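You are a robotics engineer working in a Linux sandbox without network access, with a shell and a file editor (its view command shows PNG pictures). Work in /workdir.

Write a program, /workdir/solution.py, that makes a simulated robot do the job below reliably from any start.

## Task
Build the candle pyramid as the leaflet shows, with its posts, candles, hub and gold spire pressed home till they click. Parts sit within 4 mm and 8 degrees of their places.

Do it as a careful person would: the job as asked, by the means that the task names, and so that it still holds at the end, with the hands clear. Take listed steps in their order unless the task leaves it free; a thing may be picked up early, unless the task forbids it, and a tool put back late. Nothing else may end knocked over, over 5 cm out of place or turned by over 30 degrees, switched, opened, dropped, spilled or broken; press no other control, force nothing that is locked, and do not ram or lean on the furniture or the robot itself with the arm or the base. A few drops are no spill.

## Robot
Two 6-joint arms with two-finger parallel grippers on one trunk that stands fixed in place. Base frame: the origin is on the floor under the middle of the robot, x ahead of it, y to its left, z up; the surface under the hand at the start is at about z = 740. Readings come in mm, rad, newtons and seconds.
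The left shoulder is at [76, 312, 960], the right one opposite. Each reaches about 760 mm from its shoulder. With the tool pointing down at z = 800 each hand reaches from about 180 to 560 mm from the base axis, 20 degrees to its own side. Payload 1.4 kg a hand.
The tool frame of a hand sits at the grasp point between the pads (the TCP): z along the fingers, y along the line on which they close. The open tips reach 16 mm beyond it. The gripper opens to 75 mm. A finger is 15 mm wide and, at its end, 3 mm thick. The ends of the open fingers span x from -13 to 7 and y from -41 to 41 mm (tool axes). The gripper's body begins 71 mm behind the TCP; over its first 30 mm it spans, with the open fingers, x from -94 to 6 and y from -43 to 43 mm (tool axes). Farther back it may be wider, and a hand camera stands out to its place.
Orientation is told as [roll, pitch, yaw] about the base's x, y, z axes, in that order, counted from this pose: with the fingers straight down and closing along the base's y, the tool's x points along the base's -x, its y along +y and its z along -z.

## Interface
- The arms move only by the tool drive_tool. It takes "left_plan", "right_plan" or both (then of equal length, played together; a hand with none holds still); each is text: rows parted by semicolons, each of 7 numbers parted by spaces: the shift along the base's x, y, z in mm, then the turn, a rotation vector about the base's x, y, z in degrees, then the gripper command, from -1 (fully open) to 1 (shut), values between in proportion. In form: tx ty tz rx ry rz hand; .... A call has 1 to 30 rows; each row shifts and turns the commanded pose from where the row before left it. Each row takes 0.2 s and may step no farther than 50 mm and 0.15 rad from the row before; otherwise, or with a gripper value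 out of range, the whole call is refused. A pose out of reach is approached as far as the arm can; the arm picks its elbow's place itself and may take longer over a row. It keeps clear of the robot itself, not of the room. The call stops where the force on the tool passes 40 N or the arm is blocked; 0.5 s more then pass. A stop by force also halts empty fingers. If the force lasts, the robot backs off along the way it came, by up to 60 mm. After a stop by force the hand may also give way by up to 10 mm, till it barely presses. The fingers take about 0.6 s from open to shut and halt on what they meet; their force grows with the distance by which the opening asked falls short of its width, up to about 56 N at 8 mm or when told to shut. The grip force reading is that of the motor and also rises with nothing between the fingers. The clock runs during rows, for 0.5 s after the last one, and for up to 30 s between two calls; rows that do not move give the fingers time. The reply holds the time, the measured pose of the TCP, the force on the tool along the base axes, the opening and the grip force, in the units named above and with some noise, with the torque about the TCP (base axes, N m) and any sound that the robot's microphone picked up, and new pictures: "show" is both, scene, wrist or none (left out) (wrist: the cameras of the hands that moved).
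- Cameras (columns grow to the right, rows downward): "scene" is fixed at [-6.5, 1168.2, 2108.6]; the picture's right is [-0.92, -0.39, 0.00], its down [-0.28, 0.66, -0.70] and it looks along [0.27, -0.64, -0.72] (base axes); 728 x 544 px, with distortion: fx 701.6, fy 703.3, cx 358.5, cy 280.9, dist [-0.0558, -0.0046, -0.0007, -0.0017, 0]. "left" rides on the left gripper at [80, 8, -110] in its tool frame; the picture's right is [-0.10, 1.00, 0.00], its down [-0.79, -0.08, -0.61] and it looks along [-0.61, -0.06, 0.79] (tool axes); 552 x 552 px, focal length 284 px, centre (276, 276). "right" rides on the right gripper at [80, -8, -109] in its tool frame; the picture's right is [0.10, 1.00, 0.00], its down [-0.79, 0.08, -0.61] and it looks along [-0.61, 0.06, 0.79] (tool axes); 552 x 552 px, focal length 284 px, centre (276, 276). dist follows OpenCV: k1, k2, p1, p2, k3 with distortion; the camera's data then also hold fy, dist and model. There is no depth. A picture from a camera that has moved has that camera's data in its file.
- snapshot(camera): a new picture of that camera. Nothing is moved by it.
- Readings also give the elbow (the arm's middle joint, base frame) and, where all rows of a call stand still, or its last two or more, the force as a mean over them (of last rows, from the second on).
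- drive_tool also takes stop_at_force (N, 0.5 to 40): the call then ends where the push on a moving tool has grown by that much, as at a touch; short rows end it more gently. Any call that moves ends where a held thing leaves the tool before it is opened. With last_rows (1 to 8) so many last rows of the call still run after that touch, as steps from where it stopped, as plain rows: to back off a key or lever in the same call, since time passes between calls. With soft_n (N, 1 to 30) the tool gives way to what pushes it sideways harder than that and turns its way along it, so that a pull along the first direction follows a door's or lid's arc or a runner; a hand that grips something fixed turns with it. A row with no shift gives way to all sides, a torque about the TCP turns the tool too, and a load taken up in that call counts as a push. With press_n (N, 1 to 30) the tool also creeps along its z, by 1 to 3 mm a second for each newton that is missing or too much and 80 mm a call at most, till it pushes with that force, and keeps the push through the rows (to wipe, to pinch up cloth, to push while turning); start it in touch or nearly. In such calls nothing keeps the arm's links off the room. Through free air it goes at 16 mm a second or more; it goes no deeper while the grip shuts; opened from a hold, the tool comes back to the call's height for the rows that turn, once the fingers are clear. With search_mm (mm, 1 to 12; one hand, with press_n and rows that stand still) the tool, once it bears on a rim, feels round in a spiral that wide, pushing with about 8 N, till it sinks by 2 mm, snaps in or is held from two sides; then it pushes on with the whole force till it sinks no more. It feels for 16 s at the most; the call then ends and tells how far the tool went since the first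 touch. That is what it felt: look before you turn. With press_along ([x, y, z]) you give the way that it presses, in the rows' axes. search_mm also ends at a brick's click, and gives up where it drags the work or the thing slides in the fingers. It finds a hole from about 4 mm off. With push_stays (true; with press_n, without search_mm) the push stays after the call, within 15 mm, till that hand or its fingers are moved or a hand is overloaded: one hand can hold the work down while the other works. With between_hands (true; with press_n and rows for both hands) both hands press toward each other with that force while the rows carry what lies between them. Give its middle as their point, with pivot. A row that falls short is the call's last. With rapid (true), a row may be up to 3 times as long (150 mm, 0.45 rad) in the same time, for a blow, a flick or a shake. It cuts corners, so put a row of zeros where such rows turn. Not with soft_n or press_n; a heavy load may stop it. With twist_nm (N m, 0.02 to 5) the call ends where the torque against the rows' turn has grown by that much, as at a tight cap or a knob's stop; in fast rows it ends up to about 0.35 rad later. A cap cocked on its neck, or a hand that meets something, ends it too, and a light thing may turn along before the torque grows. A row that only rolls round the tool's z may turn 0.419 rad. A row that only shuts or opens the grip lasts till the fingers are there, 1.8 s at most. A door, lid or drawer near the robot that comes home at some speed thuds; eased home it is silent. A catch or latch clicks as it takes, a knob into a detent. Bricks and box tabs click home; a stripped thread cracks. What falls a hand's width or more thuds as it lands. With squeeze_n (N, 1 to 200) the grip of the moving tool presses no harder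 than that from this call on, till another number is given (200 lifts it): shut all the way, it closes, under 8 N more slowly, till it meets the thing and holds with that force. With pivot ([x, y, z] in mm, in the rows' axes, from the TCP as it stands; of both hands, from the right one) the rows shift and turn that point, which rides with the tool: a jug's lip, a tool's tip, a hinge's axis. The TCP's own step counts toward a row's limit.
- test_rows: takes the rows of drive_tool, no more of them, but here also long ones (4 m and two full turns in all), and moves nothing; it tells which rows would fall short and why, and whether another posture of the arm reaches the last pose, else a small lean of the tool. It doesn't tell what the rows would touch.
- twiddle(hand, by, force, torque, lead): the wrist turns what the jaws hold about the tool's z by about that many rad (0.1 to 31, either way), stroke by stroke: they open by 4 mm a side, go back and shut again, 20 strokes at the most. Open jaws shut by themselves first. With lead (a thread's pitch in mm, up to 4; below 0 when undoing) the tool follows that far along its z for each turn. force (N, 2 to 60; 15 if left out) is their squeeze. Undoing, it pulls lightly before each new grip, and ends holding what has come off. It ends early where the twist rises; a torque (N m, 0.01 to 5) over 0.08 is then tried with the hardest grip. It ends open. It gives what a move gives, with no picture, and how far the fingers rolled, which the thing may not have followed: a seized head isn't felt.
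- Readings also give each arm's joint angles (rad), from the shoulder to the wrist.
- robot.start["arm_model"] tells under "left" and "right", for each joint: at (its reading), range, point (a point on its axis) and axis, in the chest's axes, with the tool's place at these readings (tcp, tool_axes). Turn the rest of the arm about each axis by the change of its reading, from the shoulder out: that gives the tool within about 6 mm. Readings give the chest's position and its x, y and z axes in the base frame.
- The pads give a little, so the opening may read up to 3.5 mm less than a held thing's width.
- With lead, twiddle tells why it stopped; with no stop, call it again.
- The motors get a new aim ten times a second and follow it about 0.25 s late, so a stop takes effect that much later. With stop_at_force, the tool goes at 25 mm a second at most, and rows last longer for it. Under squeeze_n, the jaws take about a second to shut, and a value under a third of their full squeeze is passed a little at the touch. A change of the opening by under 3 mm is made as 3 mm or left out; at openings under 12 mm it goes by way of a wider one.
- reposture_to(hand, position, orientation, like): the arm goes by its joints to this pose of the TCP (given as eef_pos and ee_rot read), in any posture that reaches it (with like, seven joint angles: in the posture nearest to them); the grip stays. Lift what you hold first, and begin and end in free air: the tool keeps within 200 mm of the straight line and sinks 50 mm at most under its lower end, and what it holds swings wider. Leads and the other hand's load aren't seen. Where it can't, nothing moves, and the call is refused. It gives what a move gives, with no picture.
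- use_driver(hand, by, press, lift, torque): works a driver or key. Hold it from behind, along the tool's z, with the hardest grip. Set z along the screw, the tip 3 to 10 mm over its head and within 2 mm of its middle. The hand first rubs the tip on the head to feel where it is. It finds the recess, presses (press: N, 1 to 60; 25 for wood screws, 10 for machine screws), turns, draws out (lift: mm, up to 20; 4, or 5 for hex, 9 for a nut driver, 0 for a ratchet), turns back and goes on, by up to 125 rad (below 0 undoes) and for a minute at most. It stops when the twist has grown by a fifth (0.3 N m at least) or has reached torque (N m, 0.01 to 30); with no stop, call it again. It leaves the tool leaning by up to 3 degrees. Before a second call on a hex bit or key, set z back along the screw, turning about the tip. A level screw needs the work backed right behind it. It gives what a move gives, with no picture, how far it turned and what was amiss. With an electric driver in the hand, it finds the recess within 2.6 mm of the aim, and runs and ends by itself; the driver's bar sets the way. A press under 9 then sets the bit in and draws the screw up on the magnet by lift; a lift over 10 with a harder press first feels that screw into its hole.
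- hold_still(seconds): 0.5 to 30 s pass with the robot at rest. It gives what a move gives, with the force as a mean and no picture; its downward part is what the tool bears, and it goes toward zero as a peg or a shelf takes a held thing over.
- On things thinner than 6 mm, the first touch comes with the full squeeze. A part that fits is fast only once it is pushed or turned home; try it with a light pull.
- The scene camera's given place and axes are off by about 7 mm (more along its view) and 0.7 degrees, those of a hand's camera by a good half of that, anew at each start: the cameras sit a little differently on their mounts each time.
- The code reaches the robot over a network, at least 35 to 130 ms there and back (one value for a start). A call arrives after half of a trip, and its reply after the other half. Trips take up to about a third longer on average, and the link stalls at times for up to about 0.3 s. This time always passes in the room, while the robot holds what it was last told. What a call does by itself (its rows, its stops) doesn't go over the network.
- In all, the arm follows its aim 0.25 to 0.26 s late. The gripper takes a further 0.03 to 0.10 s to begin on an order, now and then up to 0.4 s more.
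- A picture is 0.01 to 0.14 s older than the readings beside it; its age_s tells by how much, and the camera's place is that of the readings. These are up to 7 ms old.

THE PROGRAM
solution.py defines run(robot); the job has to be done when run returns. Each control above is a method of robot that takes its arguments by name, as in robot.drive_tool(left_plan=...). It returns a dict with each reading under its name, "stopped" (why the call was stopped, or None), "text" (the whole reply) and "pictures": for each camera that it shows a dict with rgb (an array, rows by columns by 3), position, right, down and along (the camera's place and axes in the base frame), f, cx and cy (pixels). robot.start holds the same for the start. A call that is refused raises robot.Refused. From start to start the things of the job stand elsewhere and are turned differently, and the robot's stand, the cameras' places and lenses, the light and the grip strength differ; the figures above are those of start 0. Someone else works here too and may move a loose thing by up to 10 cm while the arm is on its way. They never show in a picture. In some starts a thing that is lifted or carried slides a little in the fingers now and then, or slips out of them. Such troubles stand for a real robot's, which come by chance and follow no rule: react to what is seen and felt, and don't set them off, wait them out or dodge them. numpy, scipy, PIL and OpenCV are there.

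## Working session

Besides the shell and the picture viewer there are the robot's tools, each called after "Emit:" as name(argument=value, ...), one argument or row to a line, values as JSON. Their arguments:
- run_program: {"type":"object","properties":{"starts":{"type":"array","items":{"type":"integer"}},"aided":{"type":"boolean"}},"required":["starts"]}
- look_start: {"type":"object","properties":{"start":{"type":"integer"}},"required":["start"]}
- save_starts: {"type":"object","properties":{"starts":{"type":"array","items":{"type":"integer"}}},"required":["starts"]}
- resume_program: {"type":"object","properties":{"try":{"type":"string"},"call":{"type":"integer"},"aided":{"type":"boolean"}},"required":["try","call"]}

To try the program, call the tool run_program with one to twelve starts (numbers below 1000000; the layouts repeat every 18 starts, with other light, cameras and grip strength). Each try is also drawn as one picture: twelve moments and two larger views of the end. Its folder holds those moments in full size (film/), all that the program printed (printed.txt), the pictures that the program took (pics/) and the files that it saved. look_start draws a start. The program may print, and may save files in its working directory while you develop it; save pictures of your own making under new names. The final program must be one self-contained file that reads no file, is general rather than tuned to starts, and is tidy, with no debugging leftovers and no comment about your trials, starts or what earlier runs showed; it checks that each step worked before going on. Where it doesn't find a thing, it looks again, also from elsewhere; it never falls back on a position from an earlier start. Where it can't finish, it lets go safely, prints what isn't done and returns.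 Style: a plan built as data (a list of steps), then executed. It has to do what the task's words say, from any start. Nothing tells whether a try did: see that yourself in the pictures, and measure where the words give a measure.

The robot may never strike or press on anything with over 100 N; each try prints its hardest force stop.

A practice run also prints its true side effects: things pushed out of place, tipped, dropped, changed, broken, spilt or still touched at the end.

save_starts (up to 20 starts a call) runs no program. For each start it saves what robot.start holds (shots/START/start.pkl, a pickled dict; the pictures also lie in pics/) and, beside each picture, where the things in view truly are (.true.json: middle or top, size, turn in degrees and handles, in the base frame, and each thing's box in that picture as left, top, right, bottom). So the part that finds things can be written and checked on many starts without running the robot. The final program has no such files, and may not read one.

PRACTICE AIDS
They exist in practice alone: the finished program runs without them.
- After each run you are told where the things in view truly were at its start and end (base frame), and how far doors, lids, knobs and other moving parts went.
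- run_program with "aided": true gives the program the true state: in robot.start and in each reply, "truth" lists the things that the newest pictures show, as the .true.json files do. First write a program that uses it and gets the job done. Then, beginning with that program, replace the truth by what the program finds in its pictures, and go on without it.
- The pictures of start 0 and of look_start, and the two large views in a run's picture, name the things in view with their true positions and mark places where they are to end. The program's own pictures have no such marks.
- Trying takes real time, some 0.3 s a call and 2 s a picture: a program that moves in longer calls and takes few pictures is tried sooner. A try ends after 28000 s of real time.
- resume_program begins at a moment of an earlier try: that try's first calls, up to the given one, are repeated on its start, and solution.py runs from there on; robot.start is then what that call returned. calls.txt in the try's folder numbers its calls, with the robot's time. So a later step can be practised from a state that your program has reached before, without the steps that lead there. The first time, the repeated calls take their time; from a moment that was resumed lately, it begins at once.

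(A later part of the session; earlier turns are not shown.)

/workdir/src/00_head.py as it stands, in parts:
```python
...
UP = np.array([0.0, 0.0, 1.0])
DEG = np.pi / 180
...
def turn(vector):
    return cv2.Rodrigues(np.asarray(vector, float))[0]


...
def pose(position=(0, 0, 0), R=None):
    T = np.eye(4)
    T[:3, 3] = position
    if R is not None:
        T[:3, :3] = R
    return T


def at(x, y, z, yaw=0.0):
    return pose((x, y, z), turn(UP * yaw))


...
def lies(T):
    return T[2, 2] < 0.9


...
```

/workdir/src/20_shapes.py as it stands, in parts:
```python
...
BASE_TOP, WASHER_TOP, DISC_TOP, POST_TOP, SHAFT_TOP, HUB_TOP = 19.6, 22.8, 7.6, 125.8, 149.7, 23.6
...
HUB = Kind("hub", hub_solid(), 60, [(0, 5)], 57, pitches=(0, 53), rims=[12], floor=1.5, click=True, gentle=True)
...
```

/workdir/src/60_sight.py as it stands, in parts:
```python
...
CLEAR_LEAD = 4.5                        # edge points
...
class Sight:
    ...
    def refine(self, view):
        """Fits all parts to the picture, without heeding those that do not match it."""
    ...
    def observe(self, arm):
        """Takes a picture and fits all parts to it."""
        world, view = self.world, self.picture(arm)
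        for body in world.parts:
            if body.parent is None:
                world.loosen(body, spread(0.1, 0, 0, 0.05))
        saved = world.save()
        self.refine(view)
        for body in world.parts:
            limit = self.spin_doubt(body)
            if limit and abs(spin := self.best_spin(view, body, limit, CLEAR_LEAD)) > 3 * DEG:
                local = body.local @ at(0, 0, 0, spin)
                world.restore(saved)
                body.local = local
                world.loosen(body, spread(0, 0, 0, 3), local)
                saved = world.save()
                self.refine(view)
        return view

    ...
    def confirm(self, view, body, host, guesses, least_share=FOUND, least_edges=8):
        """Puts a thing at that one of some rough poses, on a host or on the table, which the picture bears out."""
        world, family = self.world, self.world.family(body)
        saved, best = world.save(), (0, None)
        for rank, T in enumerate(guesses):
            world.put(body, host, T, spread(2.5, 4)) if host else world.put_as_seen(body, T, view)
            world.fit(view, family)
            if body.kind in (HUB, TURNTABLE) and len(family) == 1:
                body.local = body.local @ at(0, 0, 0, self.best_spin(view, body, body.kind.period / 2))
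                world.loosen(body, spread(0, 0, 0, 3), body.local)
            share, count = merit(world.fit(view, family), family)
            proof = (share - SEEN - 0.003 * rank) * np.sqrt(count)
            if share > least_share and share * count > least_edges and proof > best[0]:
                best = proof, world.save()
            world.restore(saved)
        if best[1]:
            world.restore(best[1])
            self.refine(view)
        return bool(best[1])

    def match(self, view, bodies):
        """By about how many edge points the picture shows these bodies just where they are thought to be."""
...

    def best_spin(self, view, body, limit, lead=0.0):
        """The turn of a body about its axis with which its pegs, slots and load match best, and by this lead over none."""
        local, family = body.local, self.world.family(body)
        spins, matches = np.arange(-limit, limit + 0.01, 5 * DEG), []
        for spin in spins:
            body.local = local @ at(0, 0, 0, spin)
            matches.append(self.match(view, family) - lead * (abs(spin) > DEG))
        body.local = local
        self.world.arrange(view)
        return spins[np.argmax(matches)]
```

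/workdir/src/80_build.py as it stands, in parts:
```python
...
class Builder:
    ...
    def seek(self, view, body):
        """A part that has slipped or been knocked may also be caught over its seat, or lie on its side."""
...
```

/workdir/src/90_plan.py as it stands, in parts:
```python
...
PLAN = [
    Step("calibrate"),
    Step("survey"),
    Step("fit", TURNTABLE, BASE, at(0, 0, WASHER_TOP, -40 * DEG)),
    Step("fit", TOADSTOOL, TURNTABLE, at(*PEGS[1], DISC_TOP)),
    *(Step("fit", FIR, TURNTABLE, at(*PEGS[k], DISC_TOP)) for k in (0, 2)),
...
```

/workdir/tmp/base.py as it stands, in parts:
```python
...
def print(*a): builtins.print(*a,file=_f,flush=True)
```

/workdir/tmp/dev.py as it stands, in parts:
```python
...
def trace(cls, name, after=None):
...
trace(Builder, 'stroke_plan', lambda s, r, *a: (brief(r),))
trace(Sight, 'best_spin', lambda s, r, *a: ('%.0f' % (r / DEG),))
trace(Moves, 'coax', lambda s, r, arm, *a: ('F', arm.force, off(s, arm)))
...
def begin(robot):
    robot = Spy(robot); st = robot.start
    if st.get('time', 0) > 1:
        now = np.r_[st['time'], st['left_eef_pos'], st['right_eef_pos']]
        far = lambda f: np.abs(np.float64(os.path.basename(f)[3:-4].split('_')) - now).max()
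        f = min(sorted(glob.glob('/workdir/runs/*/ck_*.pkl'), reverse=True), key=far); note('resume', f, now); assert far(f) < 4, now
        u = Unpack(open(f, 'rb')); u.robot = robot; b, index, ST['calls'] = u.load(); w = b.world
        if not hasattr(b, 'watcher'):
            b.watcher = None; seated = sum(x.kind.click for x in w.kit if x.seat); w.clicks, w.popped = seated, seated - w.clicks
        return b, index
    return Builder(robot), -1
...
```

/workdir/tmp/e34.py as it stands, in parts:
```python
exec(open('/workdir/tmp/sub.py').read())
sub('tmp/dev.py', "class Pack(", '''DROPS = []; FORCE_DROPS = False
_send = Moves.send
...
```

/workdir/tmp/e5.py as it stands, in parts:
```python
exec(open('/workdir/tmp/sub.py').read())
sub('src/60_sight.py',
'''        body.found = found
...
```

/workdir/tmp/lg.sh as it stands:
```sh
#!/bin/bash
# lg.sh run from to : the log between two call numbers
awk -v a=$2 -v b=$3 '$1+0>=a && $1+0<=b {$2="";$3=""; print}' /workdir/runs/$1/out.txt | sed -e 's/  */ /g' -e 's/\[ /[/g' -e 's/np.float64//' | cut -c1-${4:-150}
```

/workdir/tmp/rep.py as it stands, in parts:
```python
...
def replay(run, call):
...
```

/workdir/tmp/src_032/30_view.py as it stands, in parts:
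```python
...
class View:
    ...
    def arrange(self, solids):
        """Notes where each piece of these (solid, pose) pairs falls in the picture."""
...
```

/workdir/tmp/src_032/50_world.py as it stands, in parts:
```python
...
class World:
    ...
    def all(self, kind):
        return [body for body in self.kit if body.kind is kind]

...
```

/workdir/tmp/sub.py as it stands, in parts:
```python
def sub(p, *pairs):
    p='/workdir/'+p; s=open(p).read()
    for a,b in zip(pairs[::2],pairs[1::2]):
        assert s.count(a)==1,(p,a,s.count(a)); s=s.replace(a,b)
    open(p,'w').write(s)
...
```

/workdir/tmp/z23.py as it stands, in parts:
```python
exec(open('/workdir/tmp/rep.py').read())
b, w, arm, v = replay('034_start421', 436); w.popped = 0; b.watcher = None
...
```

Emit:
run_program(
  starts=[412,413,414,415,416,417],
)

```text
start 412: the program ran to its end; ended at 1071 s after 331 calls; force stops 0; side effects: none; picture: runs/035_start412/film.png
truly, at the start (base frame, mm): pyramid base middle [489.0, -35.0, 772.0], turned -103.0 degrees; turntable middle [622.0, 167.0, 821.0], turned -79.0 degrees; little fir middle [312.0, 222.0, 767.0], turned -85.0 degrees; little fir middle [342.0, 273.0, 767.0], turned -52.0 degrees; little toadstool middle [446.0, 191.0, 760.0], turned -124.0 degrees; crown plate middle [553.0, -276.0, 745.0], turned -78.0 degrees; fan vane middle [408.0, -237.0, 766.0], turned -17.0 degrees; fan vane middle [394.0, -281.0, 766.0], turned -17.0 degrees; fan vane middle [380.0, -325.0, 766.0], turned -17.0 degrees; fan vane middle [367.0, -369.0, 766.0], turned -17.0 degrees; fan vane middle [353.0, -413.0, 766.0], turned -17.0 degrees; fan vane middle [340.0, -457.0, 766.0], turned -17.0 degrees; turned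 post middle [504.0, 409.0, 821.0], turned -66.0 degrees; red candle middle [449.0, 384.0, 781.0], turned -66.0 degrees; turned post middle [527.0, 359.0, 821.0], turned -66.0 degrees; red candle middle [472.0, 334.0, 781.0], turned -66.0 degrees
truly, at the end (base frame, mm): pyramid base middle [489.0, -35.0, 772.0], turned -103.0 degrees; turntable middle [489.0, -36.0, 844.0], turned -143.0 degrees; little fir middle [312.0, 222.0, 767.0], turned -85.0 degrees; little fir middle [342.0, 273.0, 767.0], turned -52.0 degrees; little toadstool middle [446.0, 191.0, 760.0], turned -124.0 degrees; crown plate middle [553.0, -276.0, 745.0], turned -78.0 degrees; fan vane middle [408.0, -237.0, 766.0], turned -17.0 degrees; fan vane middle [394.0, -281.0, 766.0], turned -17.0 degrees; fan vane middle [380.0, -325.0, 766.0], turned -17.0 degrees; fan vane middle [367.0, -369.0, 766.0], turned -17.0 degrees; fan vane middle [353.0, -413.0, 766.0], turned -17.0 degrees; fan vane middle [340.0, -457.0, 766.0], turned -17.0 degrees; turned post middle [504.0, 409.0, 821.0], turned -66.0 degrees; turned post middle [527.0, 359.0, 821.0], turned -66.0 degrees; turned post middle [549.0, 309.0, 821.0], turned -66.0 degrees; red candle middle [494.0, 284.0, 781.0], turned -66.0 degrees
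fit the hub: forced drop
fit the hub: the hub is not to be seen
fit the hub: the hub is not to be seen
fit the hub: the hub is not to be seen
self, arm, commands)
  File "solution.py", line 1192, in send
    reply = self.robot.drive_tool(**{arm.name + "_plan": ";".join(rows[first:first + 30])})
  File "solution.py", line 2198, in call
    if ST['calls'] > MAX_CALLS: raise Abort
                                ^^^^^^^^^^^
<run_path>.Abort

start 413: the program ran to its end; ended at 187 s after 81 calls; force stops 0; side effects: none; picture: runs/035_start413/film.png
truly, at the start (base frame, mm): pyramid base middle [474.0, -76.0, 772.0], turned -89.0 degrees; turntable middle [541.0, 150.0, 821.0], turned -73.0 degrees; little fir middle [290.0, 179.0, 767.0], turned -63.0 degrees; little fir middle [438.0, 188.0, 767.0], turned -128.0 degrees; little toadstool middle [345.0, 144.0, 760.0], turned -79.0 degrees; crown plate middle [522.0, -281.0, 745.0], turned -94.0 degrees; fan vane middle [328.0, -247.0, 766.0], turned 12.0 degrees; fan vane middle [337.0, -292.0, 766.0], turned 12.0 degrees; fan vane middle [346.0, -337.0, 766.0], turned 12.0 degrees; fan vane middle [356.0, -382.0, 766.0], turned 12.0 degrees; fan vane middle [365.0, -427.0, 766.0], turned 12.0 degrees; fan vane middle [375.0, -472.0, 766.0], turned 12.0 degrees; turned post middle [534.0, 362.0, 821.0], turned -95.0 degrees; red candle middle [474.0, 367.0, 781.0], turned -95.0 degrees; turned post middle [529.0, 307.0, 821.0], turned -95.0 degrees; red candle middle [469.0, 312.0, 781.0], turned -95.0 degrees
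truly, at the end (base frame, mm): pyramid base middle [474.0, -76.0, 772.0], turned -89.0 degrees; turntable middle [474.0, -76.0, 844.0], turned -129.0 degrees; little fir middle [290.0, 179.0, 767.0], turned -63.0 degrees; little fir middle [438.0, 188.0, 767.0], turned -128.0 degrees; little toadstool middle [345.0, 144.0, 760.0], turned -79.0 degrees; crown plate middle [522.0, -281.0, 745.0], turned -94.0 degrees; fan vane middle [328.0, -247.0, 766.0], turned 12.0 degrees; fan vane middle [337.0, -292.0, 766.0], turned 12.0 degrees; fan vane middle [346.0, -337.0, 766.0], turned 12.0 degrees; fan vane middle [356.0, -382.0, 766.0], turned 12.0 degrees; fan vane middle [365.0, -427.0, 766.0], turned 12.0 degrees; fan vane middle [375.0, -472.0, 766.0], turned 12.0 degrees; turned post middle [534.0, 362.0, 821.0], turned -95.0 degrees; red candle middle [474.0, 367.0, 781.0], turned -95.0 degrees; turned post middle [529.0, 307.0, 821.0], turned -95.0 degrees; red candle middle [469.0, 312.0, 781.0], turned -95.0 degrees
fit the hub: forced drop
fit the hub: the hub has been moved
fit the hub: the hub does not show where it should
fit the hub: no hand can bring the hub to its seat
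fit the hub: no hand can bring the hub to its seat
fit the hub: no hand can bring the hub to its seat
fit the hub: no hand can bring the hub to its seat
fit the hub: no hand can bring the hub to its seat
GAVE UP at 3

start 414: the program ran to its end; ended at 519 s after 331 calls; force stops 0; side effects: py hub is still touched; picture: runs/035_start414/film.png
truly, at the start (base frame, mm): pyramid base middle [450.0, -48.0, 772.0], turned -81.0 degrees; turntable middle [556.0, 168.0, 821.0], turned -92.0 degrees; little fir middle [460.0, 372.0, 767.0], turned -86.0 degrees; little fir middle [355.0, 236.0, 767.0], turned -115.0 degrees; little toadstool middle [438.0, 125.0, 760.0], turned -92.0 degrees; crown plate middle [528.0, -291.0, 745.0], turned -100.0 degrees; fan vane middle [379.0, -251.0, 766.0], turned -12.0 degrees; fan vane middle [369.0, -296.0, 766.0], turned -12.0 degrees; fan vane middle [359.0, -341.0, 766.0], turned -12.0 degrees; fan vane middle [350.0, -386.0, 766.0], turned -12.0 degrees; fan vane middle [340.0, -431.0, 766.0], turned -12.0 degrees; fan vane middle [330.0, -476.0, 766.0], turned -12.0 degrees; turned post middle [617.0, 367.0, 821.0], turned -105.0 degrees; red candle middle [560.0, 383.0, 781.0], turned -105.0 degrees; turned post middle [603.0, 314.0, 821.0], turned -105.0 degrees; red candle middle [545.0, 329.0, 781.0], turned -105.0 degrees
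truly, at the end (base frame, mm): pyramid base middle [450.0, -48.0, 772.0], turned -81.0 degrees; turntable middle [452.0, -50.0, 844.0], turned -126.0 degrees; little fir middle [460.0, 372.0, 767.0], turned -86.0 degrees; little fir middle [355.0, 236.0, 767.0], turned -115.0 degrees; little toadstool middle [438.0, 125.0, 760.0], turned -92.0 degrees; crown plate middle [528.0, -291.0, 745.0], turned -100.0 degrees; fan vane middle [379.0, -251.0, 766.0], turned -12.0 degrees; fan vane middle [369.0, -296.0, 766.0], turned -12.0 degrees; fan vane middle [359.0, -341.0, 766.0], turned -12.0 degrees; fan vane middle [350.0, -386.0, 766.0], turned -12.0 degrees; fan vane middle [340.0, -431.0, 766.0], turned -12.0 degrees; fan vane middle [330.0, -476.0, 766.0], turned -12.0 degrees; turned post middle [617.0, 367.0, 821.0], turned -105.0 degrees; red candle middle [560.0, 383.0, 781.0], turned -105.0 degrees; turned post middle [603.0, 314.0, 821.0], turned -105.0 degrees; red candle middle [545.0, 329.0, 781.0], turned -105.0 degrees
fit the hub: forced drop
                                              ~~~~^^^^^^^^^^^^^^^^^^^
  File "solution.py", line 2220, in look
    v = keep[0]; self.world.arrange(v); im = cv2.resize(v.rgb.astype('u1')[:, :, ::-1], None, fx=2, fy=2, interpolation=cv2.INTER_CUBIC)
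        ~~~~^^^
IndexError: list index out of range

start 415: the program ran to its end; ended at 197 s after 73 calls; force stops 0; side effects: none; picture: runs/035_start415/film.png
truly, at the start (base frame, mm): pyramid base middle [473.0, -67.0, 772.0], turned -88.0 degrees; turntable middle [550.0, 100.0, 821.0], turned -90.0 degrees; little fir middle [391.0, 284.0, 767.0], turned -56.0 degrees; little fir middle [471.0, 85.0, 767.0], turned -74.0 degrees; little toadstool middle [421.0, 136.0, 760.0], turned -62.0 degrees; crown plate middle [606.0, -307.0, 745.0], turned -84.0 degrees; fan vane middle [380.0, -230.0, 766.0], turned -1.0 degrees; fan vane middle [379.0, -276.0, 766.0], turned -1.0 degrees; fan vane middle [377.0, -322.0, 766.0], turned -1.0 degrees; fan vane middle [376.0, -368.0, 766.0], turned -1.0 degrees; fan vane middle [375.0, -414.0, 766.0], turned -1.0 degrees; fan vane middle [374.0, -460.0, 766.0], turned -1.0 degrees; turned post middle [619.0, 311.0, 821.0], turned -87.0 degrees; red candle middle [559.0, 308.0, 781.0], turned -87.0 degrees; turned post middle [621.0, 256.0, 821.0], turned -87.0 degrees; red candle middle [562.0, 253.0, 781.0], turned -87.0 degrees
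truly, at the end (base frame, mm): pyramid base middle [472.0, -65.0, 772.0], turned -88.0 degrees; turntable middle [473.0, -65.0, 844.0], turned -128.0 degrees; little fir middle [391.0, 284.0, 767.0], turned -56.0 degrees; little fir middle [471.0, 85.0, 767.0], turned -74.0 degrees; little toadstool middle [421.0, 136.0, 760.0], turned -62.0 degrees; crown plate middle [606.0, -307.0, 745.0], turned -84.0 degrees; fan vane middle [380.0, -230.0, 766.0], turned -1.0 degrees; fan vane middle [379.0, -276.0, 766.0], turned -1.0 degrees; fan vane middle [377.0, -322.0, 766.0], turned -1.0 degrees; fan vane middle [376.0, -368.0, 766.0], turned -1.0 degrees; fan vane middle [375.0, -414.0, 766.0], turned -1.0 degrees; fan vane middle [374.0, -460.0, 766.0], turned -1.0 degrees; turned post middle [619.0, 311.0, 821.0], turned -87.0 degrees; red candle middle [559.0, 308.0, 781.0], turned -87.0 degrees; turned post middle [621.0, 256.0, 821.0], turned -87.0 degrees; red candle middle [562.0, 253.0, 781.0], turned -87.0 degrees
fit the hub: forced drop
fit the hub: no hand can bring the hub to its seat
fit the hub: no hand can bring the hub to its seat
fit the hub: no hand can bring the hub to its seat
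fit the hub: no hand can bring the hub to its seat
fit the hub: no hand can bring the hub to its seat
fit the hub: no hand can bring the hub to its seat
fit the hub: no hand can bring the hub to its seat
GAVE UP at 3

start 416: the program ran to its end; ended at 1145 s after 331 calls; force stops 0; side effects: none; picture: runs/035_start416/film.png
truly, at the start (base frame, mm): pyramid base middle [492.0, -67.0, 772.0], turned -79.0 degrees; turntable middle [525.0, 136.0, 821.0], turned -64.0 degrees; little fir middle [456.0, 335.0, 767.0], turned -94.0 degrees; little fir middle [509.0, 276.0, 767.0], turned -64.0 degrees; little toadstool middle [306.0, 146.0, 760.0], turned -76.0 degrees; crown plate middle [546.0, -291.0, 745.0], turned -84.0 degrees; fan vane middle [402.0, -269.0, 766.0], turned -6.0 degrees; fan vane middle [398.0, -315.0, 766.0], turned -6.0 degrees; fan vane middle [393.0, -361.0, 766.0], turned -6.0 degrees; fan vane middle [388.0, -407.0, 766.0], turned -6.0 degrees; fan vane middle [384.0, -452.0, 766.0], turned -6.0 degrees; fan vane middle [379.0, -498.0, 766.0], turned -6.0 degrees; turned post middle [672.0, 350.0, 821.0], turned -115.0 degrees; red candle middle [617.0, 375.0, 781.0], turned -115.0 degrees; turned post middle [649.0, 300.0, 821.0], turned -115.0 degrees; red candle middle [594.0, 325.0, 781.0], turned -115.0 degrees
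truly, at the end (base frame, mm): pyramid base middle [492.0, -67.0, 772.0], turned -79.0 degrees; turntable middle [492.0, -67.0, 844.0], turned -119.0 degrees; little fir middle [456.0, 335.0, 767.0], turned -94.0 degrees; little fir middle [509.0, 276.0, 767.0], turned -64.0 degrees; little toadstool middle [306.0, 146.0, 760.0], turned -76.0 degrees; crown plate middle [546.0, -291.0, 745.0], turned -84.0 degrees; fan vane middle [402.0, -269.0, 766.0], turned -6.0 degrees; fan vane middle [398.0, -315.0, 766.0], turned -6.0 degrees; fan vane middle [393.0, -361.0, 766.0], turned -6.0 degrees; fan vane middle [388.0, -407.0, 766.0], turned -6.0 degrees; fan vane middle [384.0, -452.0, 766.0], turned -6.0 degrees; fan vane middle [379.0, -498.0, 766.0], turned -6.0 degrees; turned post middle [672.0, 350.0, 821.0], turned -115.0 degrees; red candle middle [617.0, 375.0, 781.0], turned -115.0 degrees; turned post middle [649.0, 300.0, 821.0], turned -115.0 degrees; red candle middle [594.0, 325.0, 781.0], turned -115.0 degrees
fit the hub: forced drop
fit the hub: the hub is not to be seen
fit the hub: the hub is not to be seen
fit the hub: the hub is not to be seen
self, arm, commands)
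  File "solution.py", line 1192, in send
    reply = self.robot.drive_tool(**{arm.name + "_plan": ";".join(rows[first:first + 30])})
  File "solution.py", line 2198, in call
    if ST['calls'] > MAX_CALLS: raise Abort
                                ^^^^^^^^^^^
<run_path>.Abort

start 417: the program ran to its end; ended at 179 s after 72 calls; force stops 0; side effects: none; picture: runs/035_start417/film.png
truly, at the start (base frame, mm): pyramid base middle [458.0, -18.0, 772.0], turned -89.0 degrees; turntable middle [550.0, 150.0, 821.0], turned -90.0 degrees; little fir middle [363.0, 290.0, 767.0], turned -83.0 degrees; little fir middle [278.0, 149.0, 767.0], turned -90.0 degrees; little toadstool middle [395.0, 187.0, 760.0], turned -107.0 degrees; crown plate middle [616.0, -296.0, 745.0], turned -120.0 degrees; fan vane middle [383.0, -267.0, 766.0], turned 0.0 degrees; fan vane middle [383.0, -313.0, 766.0], turned 0.0 degrees; fan vane middle [383.0, -359.0, 766.0], turned 0.0 degrees; fan vane middle [383.0, -405.0, 766.0], turned 0.0 degrees; fan vane middle [383.0, -451.0, 766.0], turned 0.0 degrees; fan vane middle [383.0, -497.0, 766.0], turned 0.0 degrees; turned post middle [517.0, 361.0, 821.0], turned -83.0 degrees; red candle middle [457.0, 354.0, 781.0], turned -83.0 degrees; turned post middle [523.0, 306.0, 821.0], turned -83.0 degrees; red candle middle [464.0, 299.0, 781.0], turned -83.0 degrees
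truly, at the end (base frame, mm): pyramid base middle [458.0, -18.0, 772.0], turned -89.0 degrees; turntable middle [458.0, -18.0, 844.0], turned -129.0 degrees; little fir middle [363.0, 290.0, 767.0], turned -83.0 degrees; little fir middle [278.0, 149.0, 767.0], turned -90.0 degrees; little toadstool middle [395.0, 187.0, 760.0], turned -107.0 degrees; crown plate middle [616.0, -296.0, 745.0], turned -120.0 degrees; fan vane middle [383.0, -267.0, 766.0], turned 0.0 degrees; fan vane middle [382.0, -313.0, 766.0], turned 0.0 degrees; fan vane middle [383.0, -359.0, 766.0], turned 0.0 degrees; fan vane middle [383.0, -405.0, 766.0], turned 0.0 degrees; fan vane middle [383.0, -451.0, 766.0], turned 0.0 degrees; fan vane middle [383.0, -497.0, 766.0], turned 0.0 degrees; turned post middle [517.0, 361.0, 821.0], turned -83.0 degrees; red candle middle [457.0, 354.0, 781.0], turned -83.0 degrees; turned post middle [523.0, 306.0, 821.0], turned -83.0 degrees; red candle middle [464.0, 299.0, 781.0], turned -83.0 degrees
fit the hub: forced drop
fit the hub: no hand can bring the hub to its seat
fit the hub: no hand can bring the hub to its seat
fit the hub: no hand can bring the hub to its seat
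fit the hub: no hand can bring the hub to its seat
fit the hub: no hand can bring the hub to its seat
fit the hub: the right arm stopped short
fit the hub: the right arm stopped short
GAVE UP at 3
```

```bash
cd /workdir; for s in 412 413 414 415 416 417; do echo == $s; awk '/dropped at/{on=1} on' runs/035_start$s/out.txt | grep -v -E "best_spin|travel|False|search|misfit|fit fit" | awk '{$2="";$3=""; print}' | sed -e 's/  */ /g' -e 's/np.float64//' | cut -c1-120 | head -24; done
python3 - <<'EOF'
import cv2,numpy as np
ims=[cv2.imread(f'/workdir/runs/035_start{s}/film.png')[600:1000,50:590] for s in range(412,418)]
cv2.imwrite('/workdir/tmp/o.jpg',np.vstack([np.hstack(ims[:3]),np.hstack(ims[3:])]))
EOF
```

```text
== 412
57 dropped at <500.3 -482.3 812.4 p86 h-72> 0.06830968392301791
58 grip 75 gap 74.8 F [-0.65 -0.06 1.18]
59 grip 0.00 gap 0.0 F [-0.63 -0.05 0.23]
59 TROUBLE forced drop
59 recover None
60 relax F [-0.5 -0.6 0. ]
61 grip 30 gap 29.9 F [-0.4 0.03 -0.28]
62 line <494.3 -463.1 870.4 p65 h93> err [-0.03 -0.29 -2.77] F [0.8 0.7 0.1]
64 look right
66 look right
68 look right
70 look right base 0.79/82
72 look right
74 look right base 0.84/30
76 look right base 0.82/107
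78 look right base 0.82/228
80 look right base 0.59/127
82 look right base 0.81/198
84 look right base 0.81/185
86 look right base 0.80/184
88 look right base 0.83/137
90 look right base 0.67/230
92 look right base 0.81/168
94 look right base 0.80/194
== 413
52 dropped at <588.2 -429.7 813.3 p82 h-15> 0.13351898151894886
53 grip 75 gap 75.1 F [-0.95 -0.23 1.04]
54 grip 0.00 gap 0.0 F [-0.71 -0.04 1.4 ]
54 TROUBLE forced drop
54 recover None
55 relax F [ 0.5 -0.2 -0.2]
56 grip 30 gap 30.0 F [ 0.08 -0.08 0.06]
57 line <571.7 -419.3 870.3 p76 h113> err [-0.86 -0.16 -3.11] F [ 0.6 -0.3 -1.1]
59 look right base 0.87/30
59 confirm hub None 10 True <695.8 -304.2 769.0 p89 h-37> ((0.828045646663416), 51)
59 relay <464.5 -79.0 912.6 p0 h-9>
59 pick right hub <-1.1 -6.2 14.0 p59 h-100>
59 reach right hub <-1.1 -6.2 14.0 p59 h-100> 68.00
61 look right hub 0.58/166
62 line <685.4 -294.8 787.9 p40 h-36> err [ 1.44 -6.16 4.1 ] F [-0.9 -2.1 2.5]
63 confirm hub None 1 True <704.0 -291.5 768.9 p89 h-37> ((0.6308231551675335), 157)
63 mend hub ((0.6308231551675335), 157) <704.0 -291.5 768.9 p89 h-37>
63 look right hub 0.63/157
63 TROUBLE the hub has been moved
63 recover None
64 relax F [-0.2 0.3 -0.5]
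65 line <686.6 -300.4 842.7 p41 h-37> err [-0.72 0.68 -2.09] F [-0.3 -0.5 -1. ]
65 relay <464.9 -76.3 912.6 p0 h-9>
65 pick right hub <3.2 -5.5 14.0 p59 h-60>
== 414
57 dropped at <502.0 -481.7 816.1 p89 h109> 0.012470022637791173
58 grip 75 gap 75.1 F [-0.89 -0.13 0.51]
59 grip 0.00 gap 0.0 F [-0.58 -0.22 0.17]
59 TROUBLE forced drop
59 recover None
60 relax F [-0.2 0.3 0.2]
61 grip 30 gap 30.1 F [-0.25 0.12 -0.22]
62 line <469.2 -453.1 868.4 p65 h109> err [-0.98 -1.02 -3.96] F [ 1. 0.4 -0.9]
64 look right
64 confirm hub None 10 True <615.7 -295.7 768.7 p89 h-43> ((0.8641683402463469), 58)
64 relay <452.4 -50.8 912.5 p0 h-1>
64 pick right hub <-5.3 -1.9 8.5 p45 h19>
64 reach right hub <-5.3 -1.9 8.5 p45 h19> 71.00
66 look right hub 0.75/72
67 line <621.2 -301.9 788.3 p43 h-43> err [-0.01 0.52 0.03] F [-0.7 -1.1 1.2]
68 look right hub 0.80/65
69 line <621.1 -302.1 774.3 p44 h-43> err [ 6.12 0.6 12.41] F [-1.7 -0.2 2.9]
72 grip 0.00 gap 56.3 F [-0.71 -0.24 1.83]
73 line <621.5 -302.8 807.8 p44 h-44> err [ 0.26 0.18 -2.61] F [ 0.1 -1.1 -2.3]
74 look right hub 0.81/71 hand [12.15 -0.15 -2.67]
74 set_down right <286.3 48.6 768.4 p90 h72>
77 look right hub 0.80/71 base 0.87/31 hand [12.26 -0.2 -2.74]
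79 line <291.8 57.2 772.4 p46 h71> err [0.91 1.35 3.63] F [-0.8 -0.3 3.3]
79 let_go right None
== 415
54 dropped at <628.9 -198.3 819.7 p82 h128> 0.1287696171105779
55 !! the right wrist leant on something, up to 6 N
55 grip 75 gap 74.9 F [-0.76 -0.06 2.97]
56 !! the right wrist leant on something, up to 4 N
56 grip 0.00 gap 0.0 F [-0.79 -0.6 1.19]
56 TROUBLE forced drop
56 recover None
57 relax F [-1.1 0.1 0.6]
58 grip 30 gap 30.0 F [-1.03 -0.78 0.39]
59 line <613.3 -183.7 878.7 p66 h126> err [ 1.24 0.53 -3.38] F [ 1.5 1. -1. ]
61 look right base 0.65/122
61 confirm hub None 10 True <591.6 -106.2 771.1 p15 h-179> ((0.8655970133958476), 67)
61 relay <465.1 -67.2 912.4 p0 h-7>
61 TROUBLE no hand can bring the hub to its seat
61 recover None
62 relax F [1.4 0.2 0.1]
63 line <480.8 -214.9 1059.2 p25 h10> err [ 1.18 0. -0.79] F [0.7 0.2 0. ]
63 relay <465.1 -67.2 912.4 p0 h-7>
63 TROUBLE no hand can bring the hub to its seat
63 recover None
64 relax F [-1.4 -1.2 -0.7]
65 line <432.9 -224.2 1088.9 p25 h10> err [-0.5 -0.09 -1.54] F [1.5 0.7 0.6]
65 relay <465.1 -67.2 912.4 p0 h-7>
65 TROUBLE no hand can bring the hub to its seat
== 416
55 dropped at <548.2 -452.3 813.3 p86 h-138> 0.06417102227708706
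56 grip 75 gap 74.9 F [-0.44 0.55 0.59]
57 grip 0.00 gap 0.0 F [-0.49 0.8 0.56]
57 TROUBLE forced drop
57 recover None
58 relax F [-1.2 -0.1 -1. ]
59 grip 30 gap 29.9 F [-0.01 0.26 0.08]
60 line <532.4 -463.5 871.7 p65 h-133> err [-0.09 0.73 -3.28] F [ 1. 0. -2.1]
62 look right base 0.88/28
64 look right
66 look right base 0.80/27
68 look right base 0.87/77
70 look right base 0.83/102
72 look right base 0.76/12
74 look right base 0.82/109
76 look right base 0.76/229
78 look right base 0.82/144
80 look right base 0.78/206
82 look right base 0.83/158
84 look right base 0.83/161
86 look right base 0.84/104
88 look right base 0.84/176
90 look right base 0.80/242
92 look right base 0.85/198
== 417
53 dropped at <502.9 -203.8 817.9 p85 h77> -0.0731177367948353
54 grip 75 gap 75.0 F [-0.85 -0.2 1.55]
55 grip 0.00 gap 0.0 F [-0.28 0.05 0.55]
55 TROUBLE forced drop
55 recover None
56 relax F [-0.9 0. -0.1]
57 grip 30 gap 29.9 F [-0.06 -0.27 0.1 ]
58 line <495.5 -223.6 871.9 p75 h-116> err [-1.15 0.69 -2.67] F [ 2.1 -0.8 0. ]
60 look right base 0.82/231
60 confirm hub None 10 True <546.1 -150.8 769.9 p1 h129> ((0.8680205926913587), 57)
60 relay <456.3 -19.5 912.5 p0 h-9>
60 TROUBLE no hand can bring the hub to its seat
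60 recover None
61 relax F [0.6 0.5 0.3]
62 line <422.7 -214.8 1068.4 p17 h11> err [-0.67 0.36 2.68] F [-1.5 -0.9 -0.6]
62 relay <456.3 -19.5 912.5 p0 h-9>
62 TROUBLE no hand can bring the hub to its seat
62 recover None
63 relax F [-0.5 -0.4 -0.7]
64 line <422.5 -214.9 1076.4 p17 h11> err [-0.25 0.34 1.78] F [-1.5 -1.3 -1.3]
64 relay <456.3 -19.5 912.5 p0 h-9>
64 TROUBLE no hand can bring the hub to its seat
64 recover None
65 relax F [-0.7 0.3 -0.5]
```

View /workdir/tmp/o.jpg

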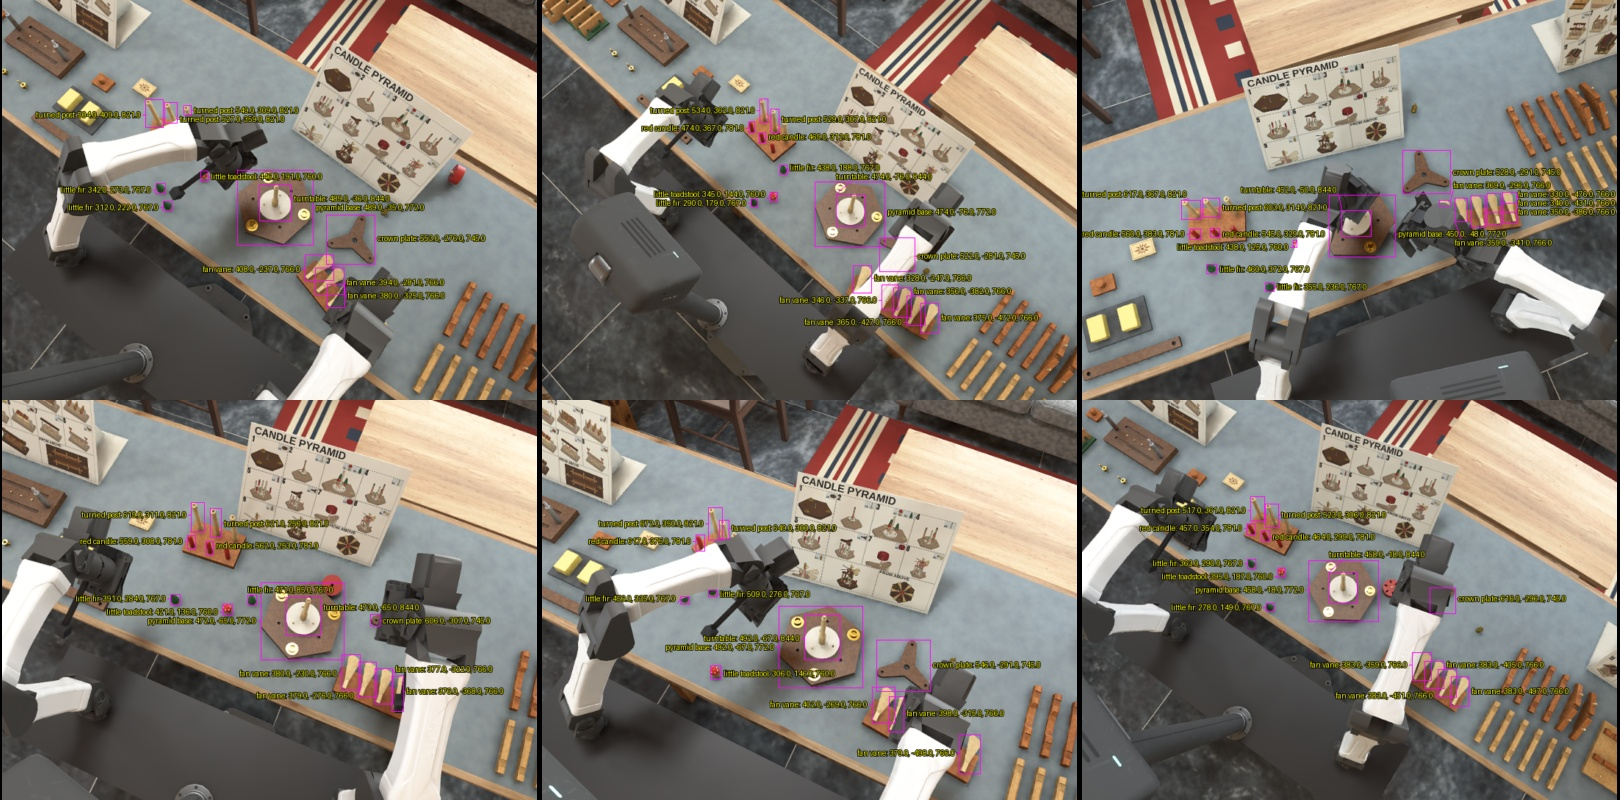

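```bash
cd /workdir; tmp/lg.sh 035_start414 79 150 130 | grep -v -E "best_spin|WATCH" | head -80; tmp/lg.sh 035_start417 64 80 150 | tail -14
```

```text
79 line <291.8 57.2 772.4 p46 h71> err [0.91 1.35 3.63] F [-0.8 -0.3 3.3]
79 let_go right None
80 relax F [0.7 0.6 -0.1]
81 grip 63.80 gap 64.3 F [0.31 -0.03 0.31]
82 line <293.6 58.5 835.1 p47 h72> err [0.54 0.89 -1.7 ] F [0. 0.7 -0.6]
83 confirm hub None 1 True <277.0 53.5 770.1 p89 h72> ((0.819983399370282), 78)
83 mend hub ((0.819983399370282), 78) <277.0 53.5 770.1 p89 h72>
83 look right hub 0.82/78 base 0.88/24
83 pick left hub <-7.4 0.0 21.0 p44 h0>
83 reach left hub <-7.4 0.0 21.0 p44 h0> 71.00
84 travel right <285.0 -330.0 1000.0 p14 h0> [0.01 0.84 1.24] q3 1.94
85 travel left <283.3 73.5 835.0 p45 h72> [-0.72 1.09 -0.33] q3 2.33
86 look left hub 0.73/41 base 0.84/198
87 line <284.0 76.0 790.0 p45 h72> err [3.68 -1.51 1.15] F [0.5 0.6 -0.3]
88 look left hub 0.72/73 base 0.86/141
90 line <284.1 76.4 775.9 p45 h72> err [3.85 -0.2 1.05] F [-1.2 0.2 1. ]
92 grip 0.00 gap 56.0 F [0.18 0.51 1.93]
93 line <282.9 76.4 809.7 p45 h72> err [-2.46 0.88 -1.23] F [1.3 0. -0.6]
94 look left hub 0.67/82 base 0.86/160 hand [9.63 0.16 20.66]
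94 seating
96 travel left <447.6 -45.3 970.2 p43 h-60> [-1.26 -0.25 -1.59] q3 1.40
96 stand_by
97 travel right <331.4 -120.6 1024.0 p52 h32> [0.13 -1.39 0.43] q3 2.21
99 look left hub 0.72/82 turnta 0.84/128 base 0.85/72 OFF [0.99 -1.52 32.05] tilt 1.8 hand [8.9 0.03 21.78]
100 enter 12 1.50
103 look left hub 0.65/79 turnta 0.78/120 base 0.85/73 OFF [3.46 1.95 21.47] tilt 1.8 hand [8.74 0.06 21.91]
106 look left hub 0.68/79 turnta 0.79/123 base 0.84/76 OFF [4.25 1.65 21.24] tilt 0.7 hand [8.8 0.02 21.78]
109 look left hub 0.67/82 turnta 0.79/120 base 0.85/76 OFF [4.56 0.17 21.35] tilt 0.8 hand [8.8 0.06 21.83]
112 look left hub 0.70/79 turnta 0.80/124 base 0.85/74 OFF [4.81 1.27 21.16] tilt 0.3 hand [8.75 0.11 21.87]
113 line <453.4 -45.8 942.1 p44 h-59> err [2.07 -1.95 4.34] F [1. 0.3 2.7] OFF [7.87 1.23 12.43] tilt 0.8
116 look left hub 0.70/83 turnta 0.80/125 base 0.84/78 OFF [3.35 0.77 21.22] tilt 0.2 hand [8.83 0.07 21.79]
119 look left hub 0.70/81 turnta 0.81/126 base 0.85/72 OFF [3.62 -0.19 21.21] tilt 0.2 hand [8.8 0.1 21.85]
122 look left hub 0.69/81 turnta 0.80/131 base 0.85/76 OFF [4.1 1.15 21.24] tilt 0.4 hand [8.85 0.12 21.76]
125 look left hub 0.70/82 turnta 0.82/125 base 0.84/78 OFF [2.16 0.12 21.24] tilt 0.7 hand [8.98 0.09 21.61]
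126 line <451.8 -45.8 942.2 p43 h-58> err [2.23 -2.16 4.53] F [0.7 -0.9 2.5] OFF [5.6 0.05 12.65] tilt 0.2
129 look left hub 0.71/82 turnta 0.81/139 base 0.85/83 OFF [5.41 0.02 14.07] tilt 1.3 hand [8.85 0.05 21.76]
132 look left hub 0.69/83 turnta 0.82/124 base 0.86/73 OFF [1.39 0.01 21.28] tilt 1.3 hand [8.79 0.08 21.81]
135 look left hub 0.68/81 turnta 0.81/126 base 0.85/72 OFF [3.68 0.14 21.37] tilt 0.6 hand [8.8 0.08 21.81]
138 look left hub 0.68/81 turnta 0.80/133 base 0.84/74 OFF [3.3 0.75 21.27] tilt 0.7 hand [8.81 0.09 21.81]
139 line <451.2 -44.3 942.0 p44 h-58> err [2.06 -2.27 4.69] F [-0.3 0.1 3.3] OFF [6.63 0.43 12.81] tilt 1.4
142 look left hub 0.69/83 turnta 0.80/127 base 0.84/74 OFF [3.08 0.9 21.31] tilt 0.8 hand [8.83 0.08 21.78]
145 look left hub 0.69/83 turnta 0.79/129 base 0.84/75 OFF [4.08 1.4 21.22] tilt 0.2 hand [8.83 0.08 21.76]
148 look left hub 0.69/80 turnta 0.83/124 base 0.84/75 OFF [3.12 -0.1 21.15] tilt 0.3 hand [8.83 0.13 21.8 ]
68 search
68 fit fit the hub
68 misfit 159.13 aside -142.56 high 178.0 deg, clicks 0 popped 0
68 relay <456.3 -19.5 912.5 p0 h-9>
68 TROUBLE no hand can bring the hub to its seat
68 recover None
69 relax F [-1.4 0.2 -0.9]
70 !! right hand out of reach, approached as far as the arm can: row 2 (row 2: joint 4 at its end (1 is at the shoulder); short by 4.0 mm and 0.0 rad)
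70 TROUBLE the right arm stopped short
70 recover None
71 relax F [-0.7 0.5 -0.7]
72 !! right hand out of reach, approached as far as the arm can: row 2 (row 2: joint 4 at its end (1 is at the shoulder); short by 5.0 mm and 0.0 rad)
72 TROUBLE the right arm stopped short
72 GAVE UP
```

```bash
cd /workdir; python3 - <<'EOF'
import cv2,numpy as np
ims=[cv2.imread(f'/workdir/runs/035_start{s}/v{c:04d}.jpg') for s,c in ((414,64),(414,68),(414,88),(414,103),(414,102),(417,60))]
ims=[cv2.resize(i,None,fx=.6,fy=.6,interpolation=cv2.INTER_AREA) for i in ims]
cv2.imwrite('/workdir/tmp/o.jpg',np.vstack([np.hstack(ims[:2]),np.hstack(ims[2:4]),np.hstack(ims[4:])]))
EOF
```

```text
(no output)
```

View /workdir/tmp/o.jpg

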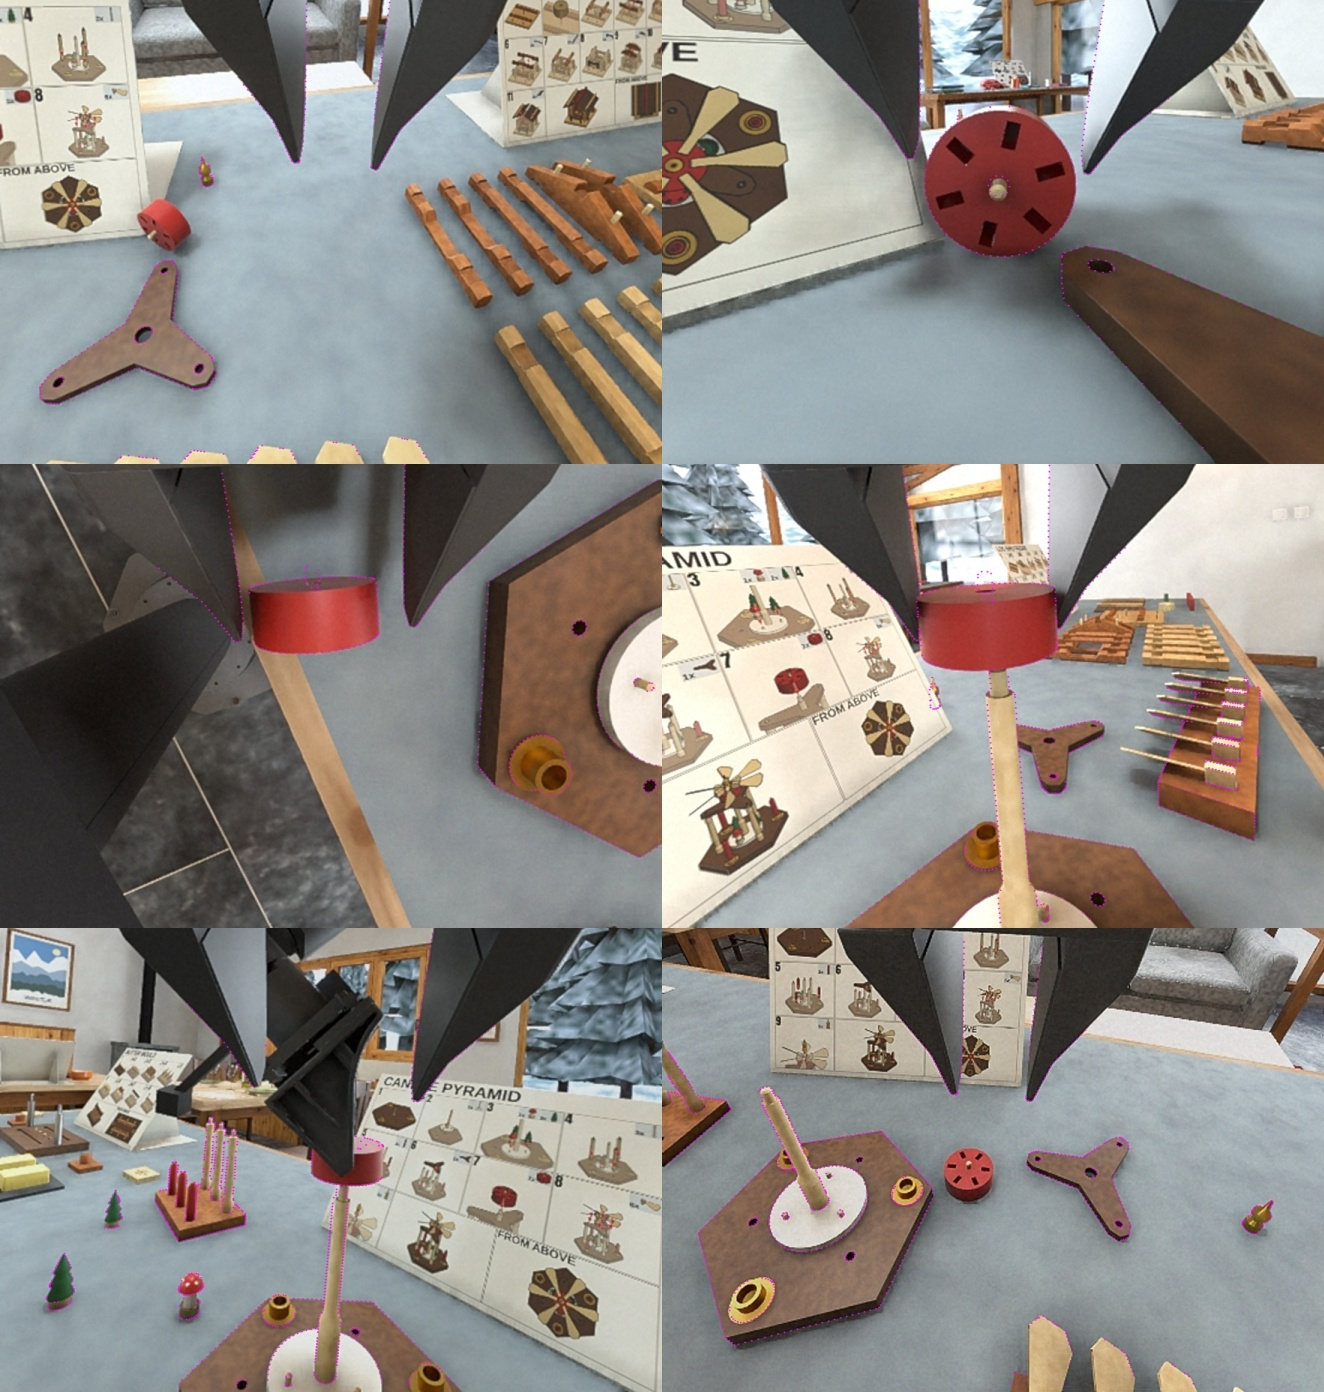

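```bash
cd /workdir; cat > tmp/e6.py <<'EOF'
exec(open('/workdir/tmp/sub.py').read())
sub('src/60_sight.py',
'''            if limit and abs(spin := self.best_spin(view, body, limit, CLEAR_LEAD)) > 3 * DEG:
                local = body.local @ at(0, 0, 0, spin)
''', '''            if limit and (local := self.best_turned(view, body, limit, CLEAR_LEAD)) is not body.local:
''',
"body.local = body.local @ at(0, 0, 0, self.best_spin(view, body, body.kind.period / 2))",
"body.local = self.best_turned(view, body, body.kind.period / 2)",
'''    def best_spin(self, view, body, limit, lead=0.0):
        """The turn of a body about its axis with which its pegs, slots and load match best, and by this lead over none."""
        local, family = body.local, self.world.family(body)
        spins, matches = np.arange(-limit, limit + 0.01, 5 * DEG), []
        for spin in spins:
            body.local = local @ at(0, 0, 0, spin)
            matches.append(self.match(view, family) - lead * (abs(spin) > DEG))
        body.local = local
        self.world.arrange(view)
        return spins[np.argmax(matches)]''',
'''    def best_turned(self, view, body, limit, lead=0.0):
        """A body's local pose, turned about its axis so that its pegs, slots and load match better by this lead.

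        Of a hub that has fallen over, only the slots tell which face is the top.
        """
        local, family, matches = body.local, self.world.family(body), []
        choices = [local @ at(0, 0, 0, spin) if abs(spin) > DEG else local for spin in np.arange(-limit, limit + 0.01, 5 * DEG)]
        if body.kind is HUB and lies(body.pose()):
            choices += [T @ pose(UP * HUB_TOP, turn((np.pi, 0, 0))) for T in choices]
        for body.local in choices:
            matches.append(self.match(view, family) - lead * (body.local is not local))
        body.local = local
        self.world.arrange(view)
        return choices[np.argmax(matches)]''')
sub('tmp/dev.py', "trace(Sight, 'best_spin', lambda s, r, *a: ('%.0f' % (r / DEG),))", "")
EOF
python3 tmp/e6.py; cat > tmp/z25.py <<'EOF'
exec(open('/workdir/tmp/rep.py').read())
import sys
for item in sys.argv[1:]:
    run, call = item.split(':'); call = int(call)
    b, w, arm, v = replay(run, call); w.popped = 0; b.watcher = None
    for a in b.arms: a.failed=[]; a.load=None
    part = w.all(HUB)[0]; was = part.pose()[:3, 2].round(2); part.found = False; part.parent=None; part.stock=(None,None)
    b.step = [s for s in PLAN if s.kind is HUB][0]; b.sight.refine(v)
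    t = time.time(); b.seek(v, part)
    print(item, 'was', was, '=>', part.found, part.pose()[:3, 2].round(2), part.pose()[:3, 3].round(), np.round(b.sight.quality.get(part,(0,0)),2), '%.0fs' % (time.time() - t))
EOF
python3 tmp/z25.py 035_start414:64 035_start414:66 035_start414:68 035_start417:60 035_start415:61 035_start413:59 > tmp/o1.txt 2>&1 & python3 tmp/z25.py 034_start421:428 034_start421:436 034_start421:440 034_start423:408 034_start423:422 033_start405:470 > tmp/o2.txt 2>&1; wait; cat tmp/o1.txt tmp/o2.txt
```

```text
035_start414:64 was [0. 0. 1.] => True [ 0.72 -0.69 -0.  ] [ 616. -296.  769.] [ 0.86 58.  ] 7s
035_start414:66 was [ 0.72 -0.69 -0.01] => True [-0.72  0.69 -0.01] [ 632. -312.  769.] [  0.85 159.  ] 13s
035_start414:68 was [ 0.72 -0.69 -0.  ] => True [-0.72  0.7  -0.01] [ 632. -312.  769.] [  0.86 146.  ] 8s
035_start417:60 was [0. 0. 1.] => True [-0.   -0.01  1.  ] [ 545. -151.  747.] [ 0.78 88.  ] 9s
035_start415:61 was [0. 0. 1.] => True [ 0.27  0.04 -0.96] [ 592. -106.  771.] [ 0.86 68.  ] 9s
035_start413:59 was [0. 0. 1.] => True [-0.8  0.6 -0. ] [ 696. -304.  769.] [ 0.83 54.  ] 8s
034_start421:428 was [0. 0. 1.] => True [ 0.91 -0.4  -0.01] [ 427. -355.  768.] [ 0.89 62.  ] 9s
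034_start421:436 was [0. 0. 1.] => True [ 0.92 -0.4  -0.01] [ 426. -354.  768.] [ 0.86 61.  ] 7s
034_start421:440 was [0. 0. 1.] => True [ 0.91 -0.4   0.03] [ 434. -359.  759.] [ 0.89 34.  ] 13s
034_start423:408 was [0. 0. 1.] => True [ 0.05 -0.01  1.  ] [ 539. -227.  746.] [  0.79 112.  ] 9s
034_start423:422 was [0. 0. 1.] => True [ 0.01 -0.    1.  ] [ 537. -228.  746.] [  0.82 126.  ] 10s
033_start405:470 was [0. 0. 1.] => True [ 0.05 -0.01  1.  ] [ 535. -292.  747.] [  0.81 123.  ] 9s
```

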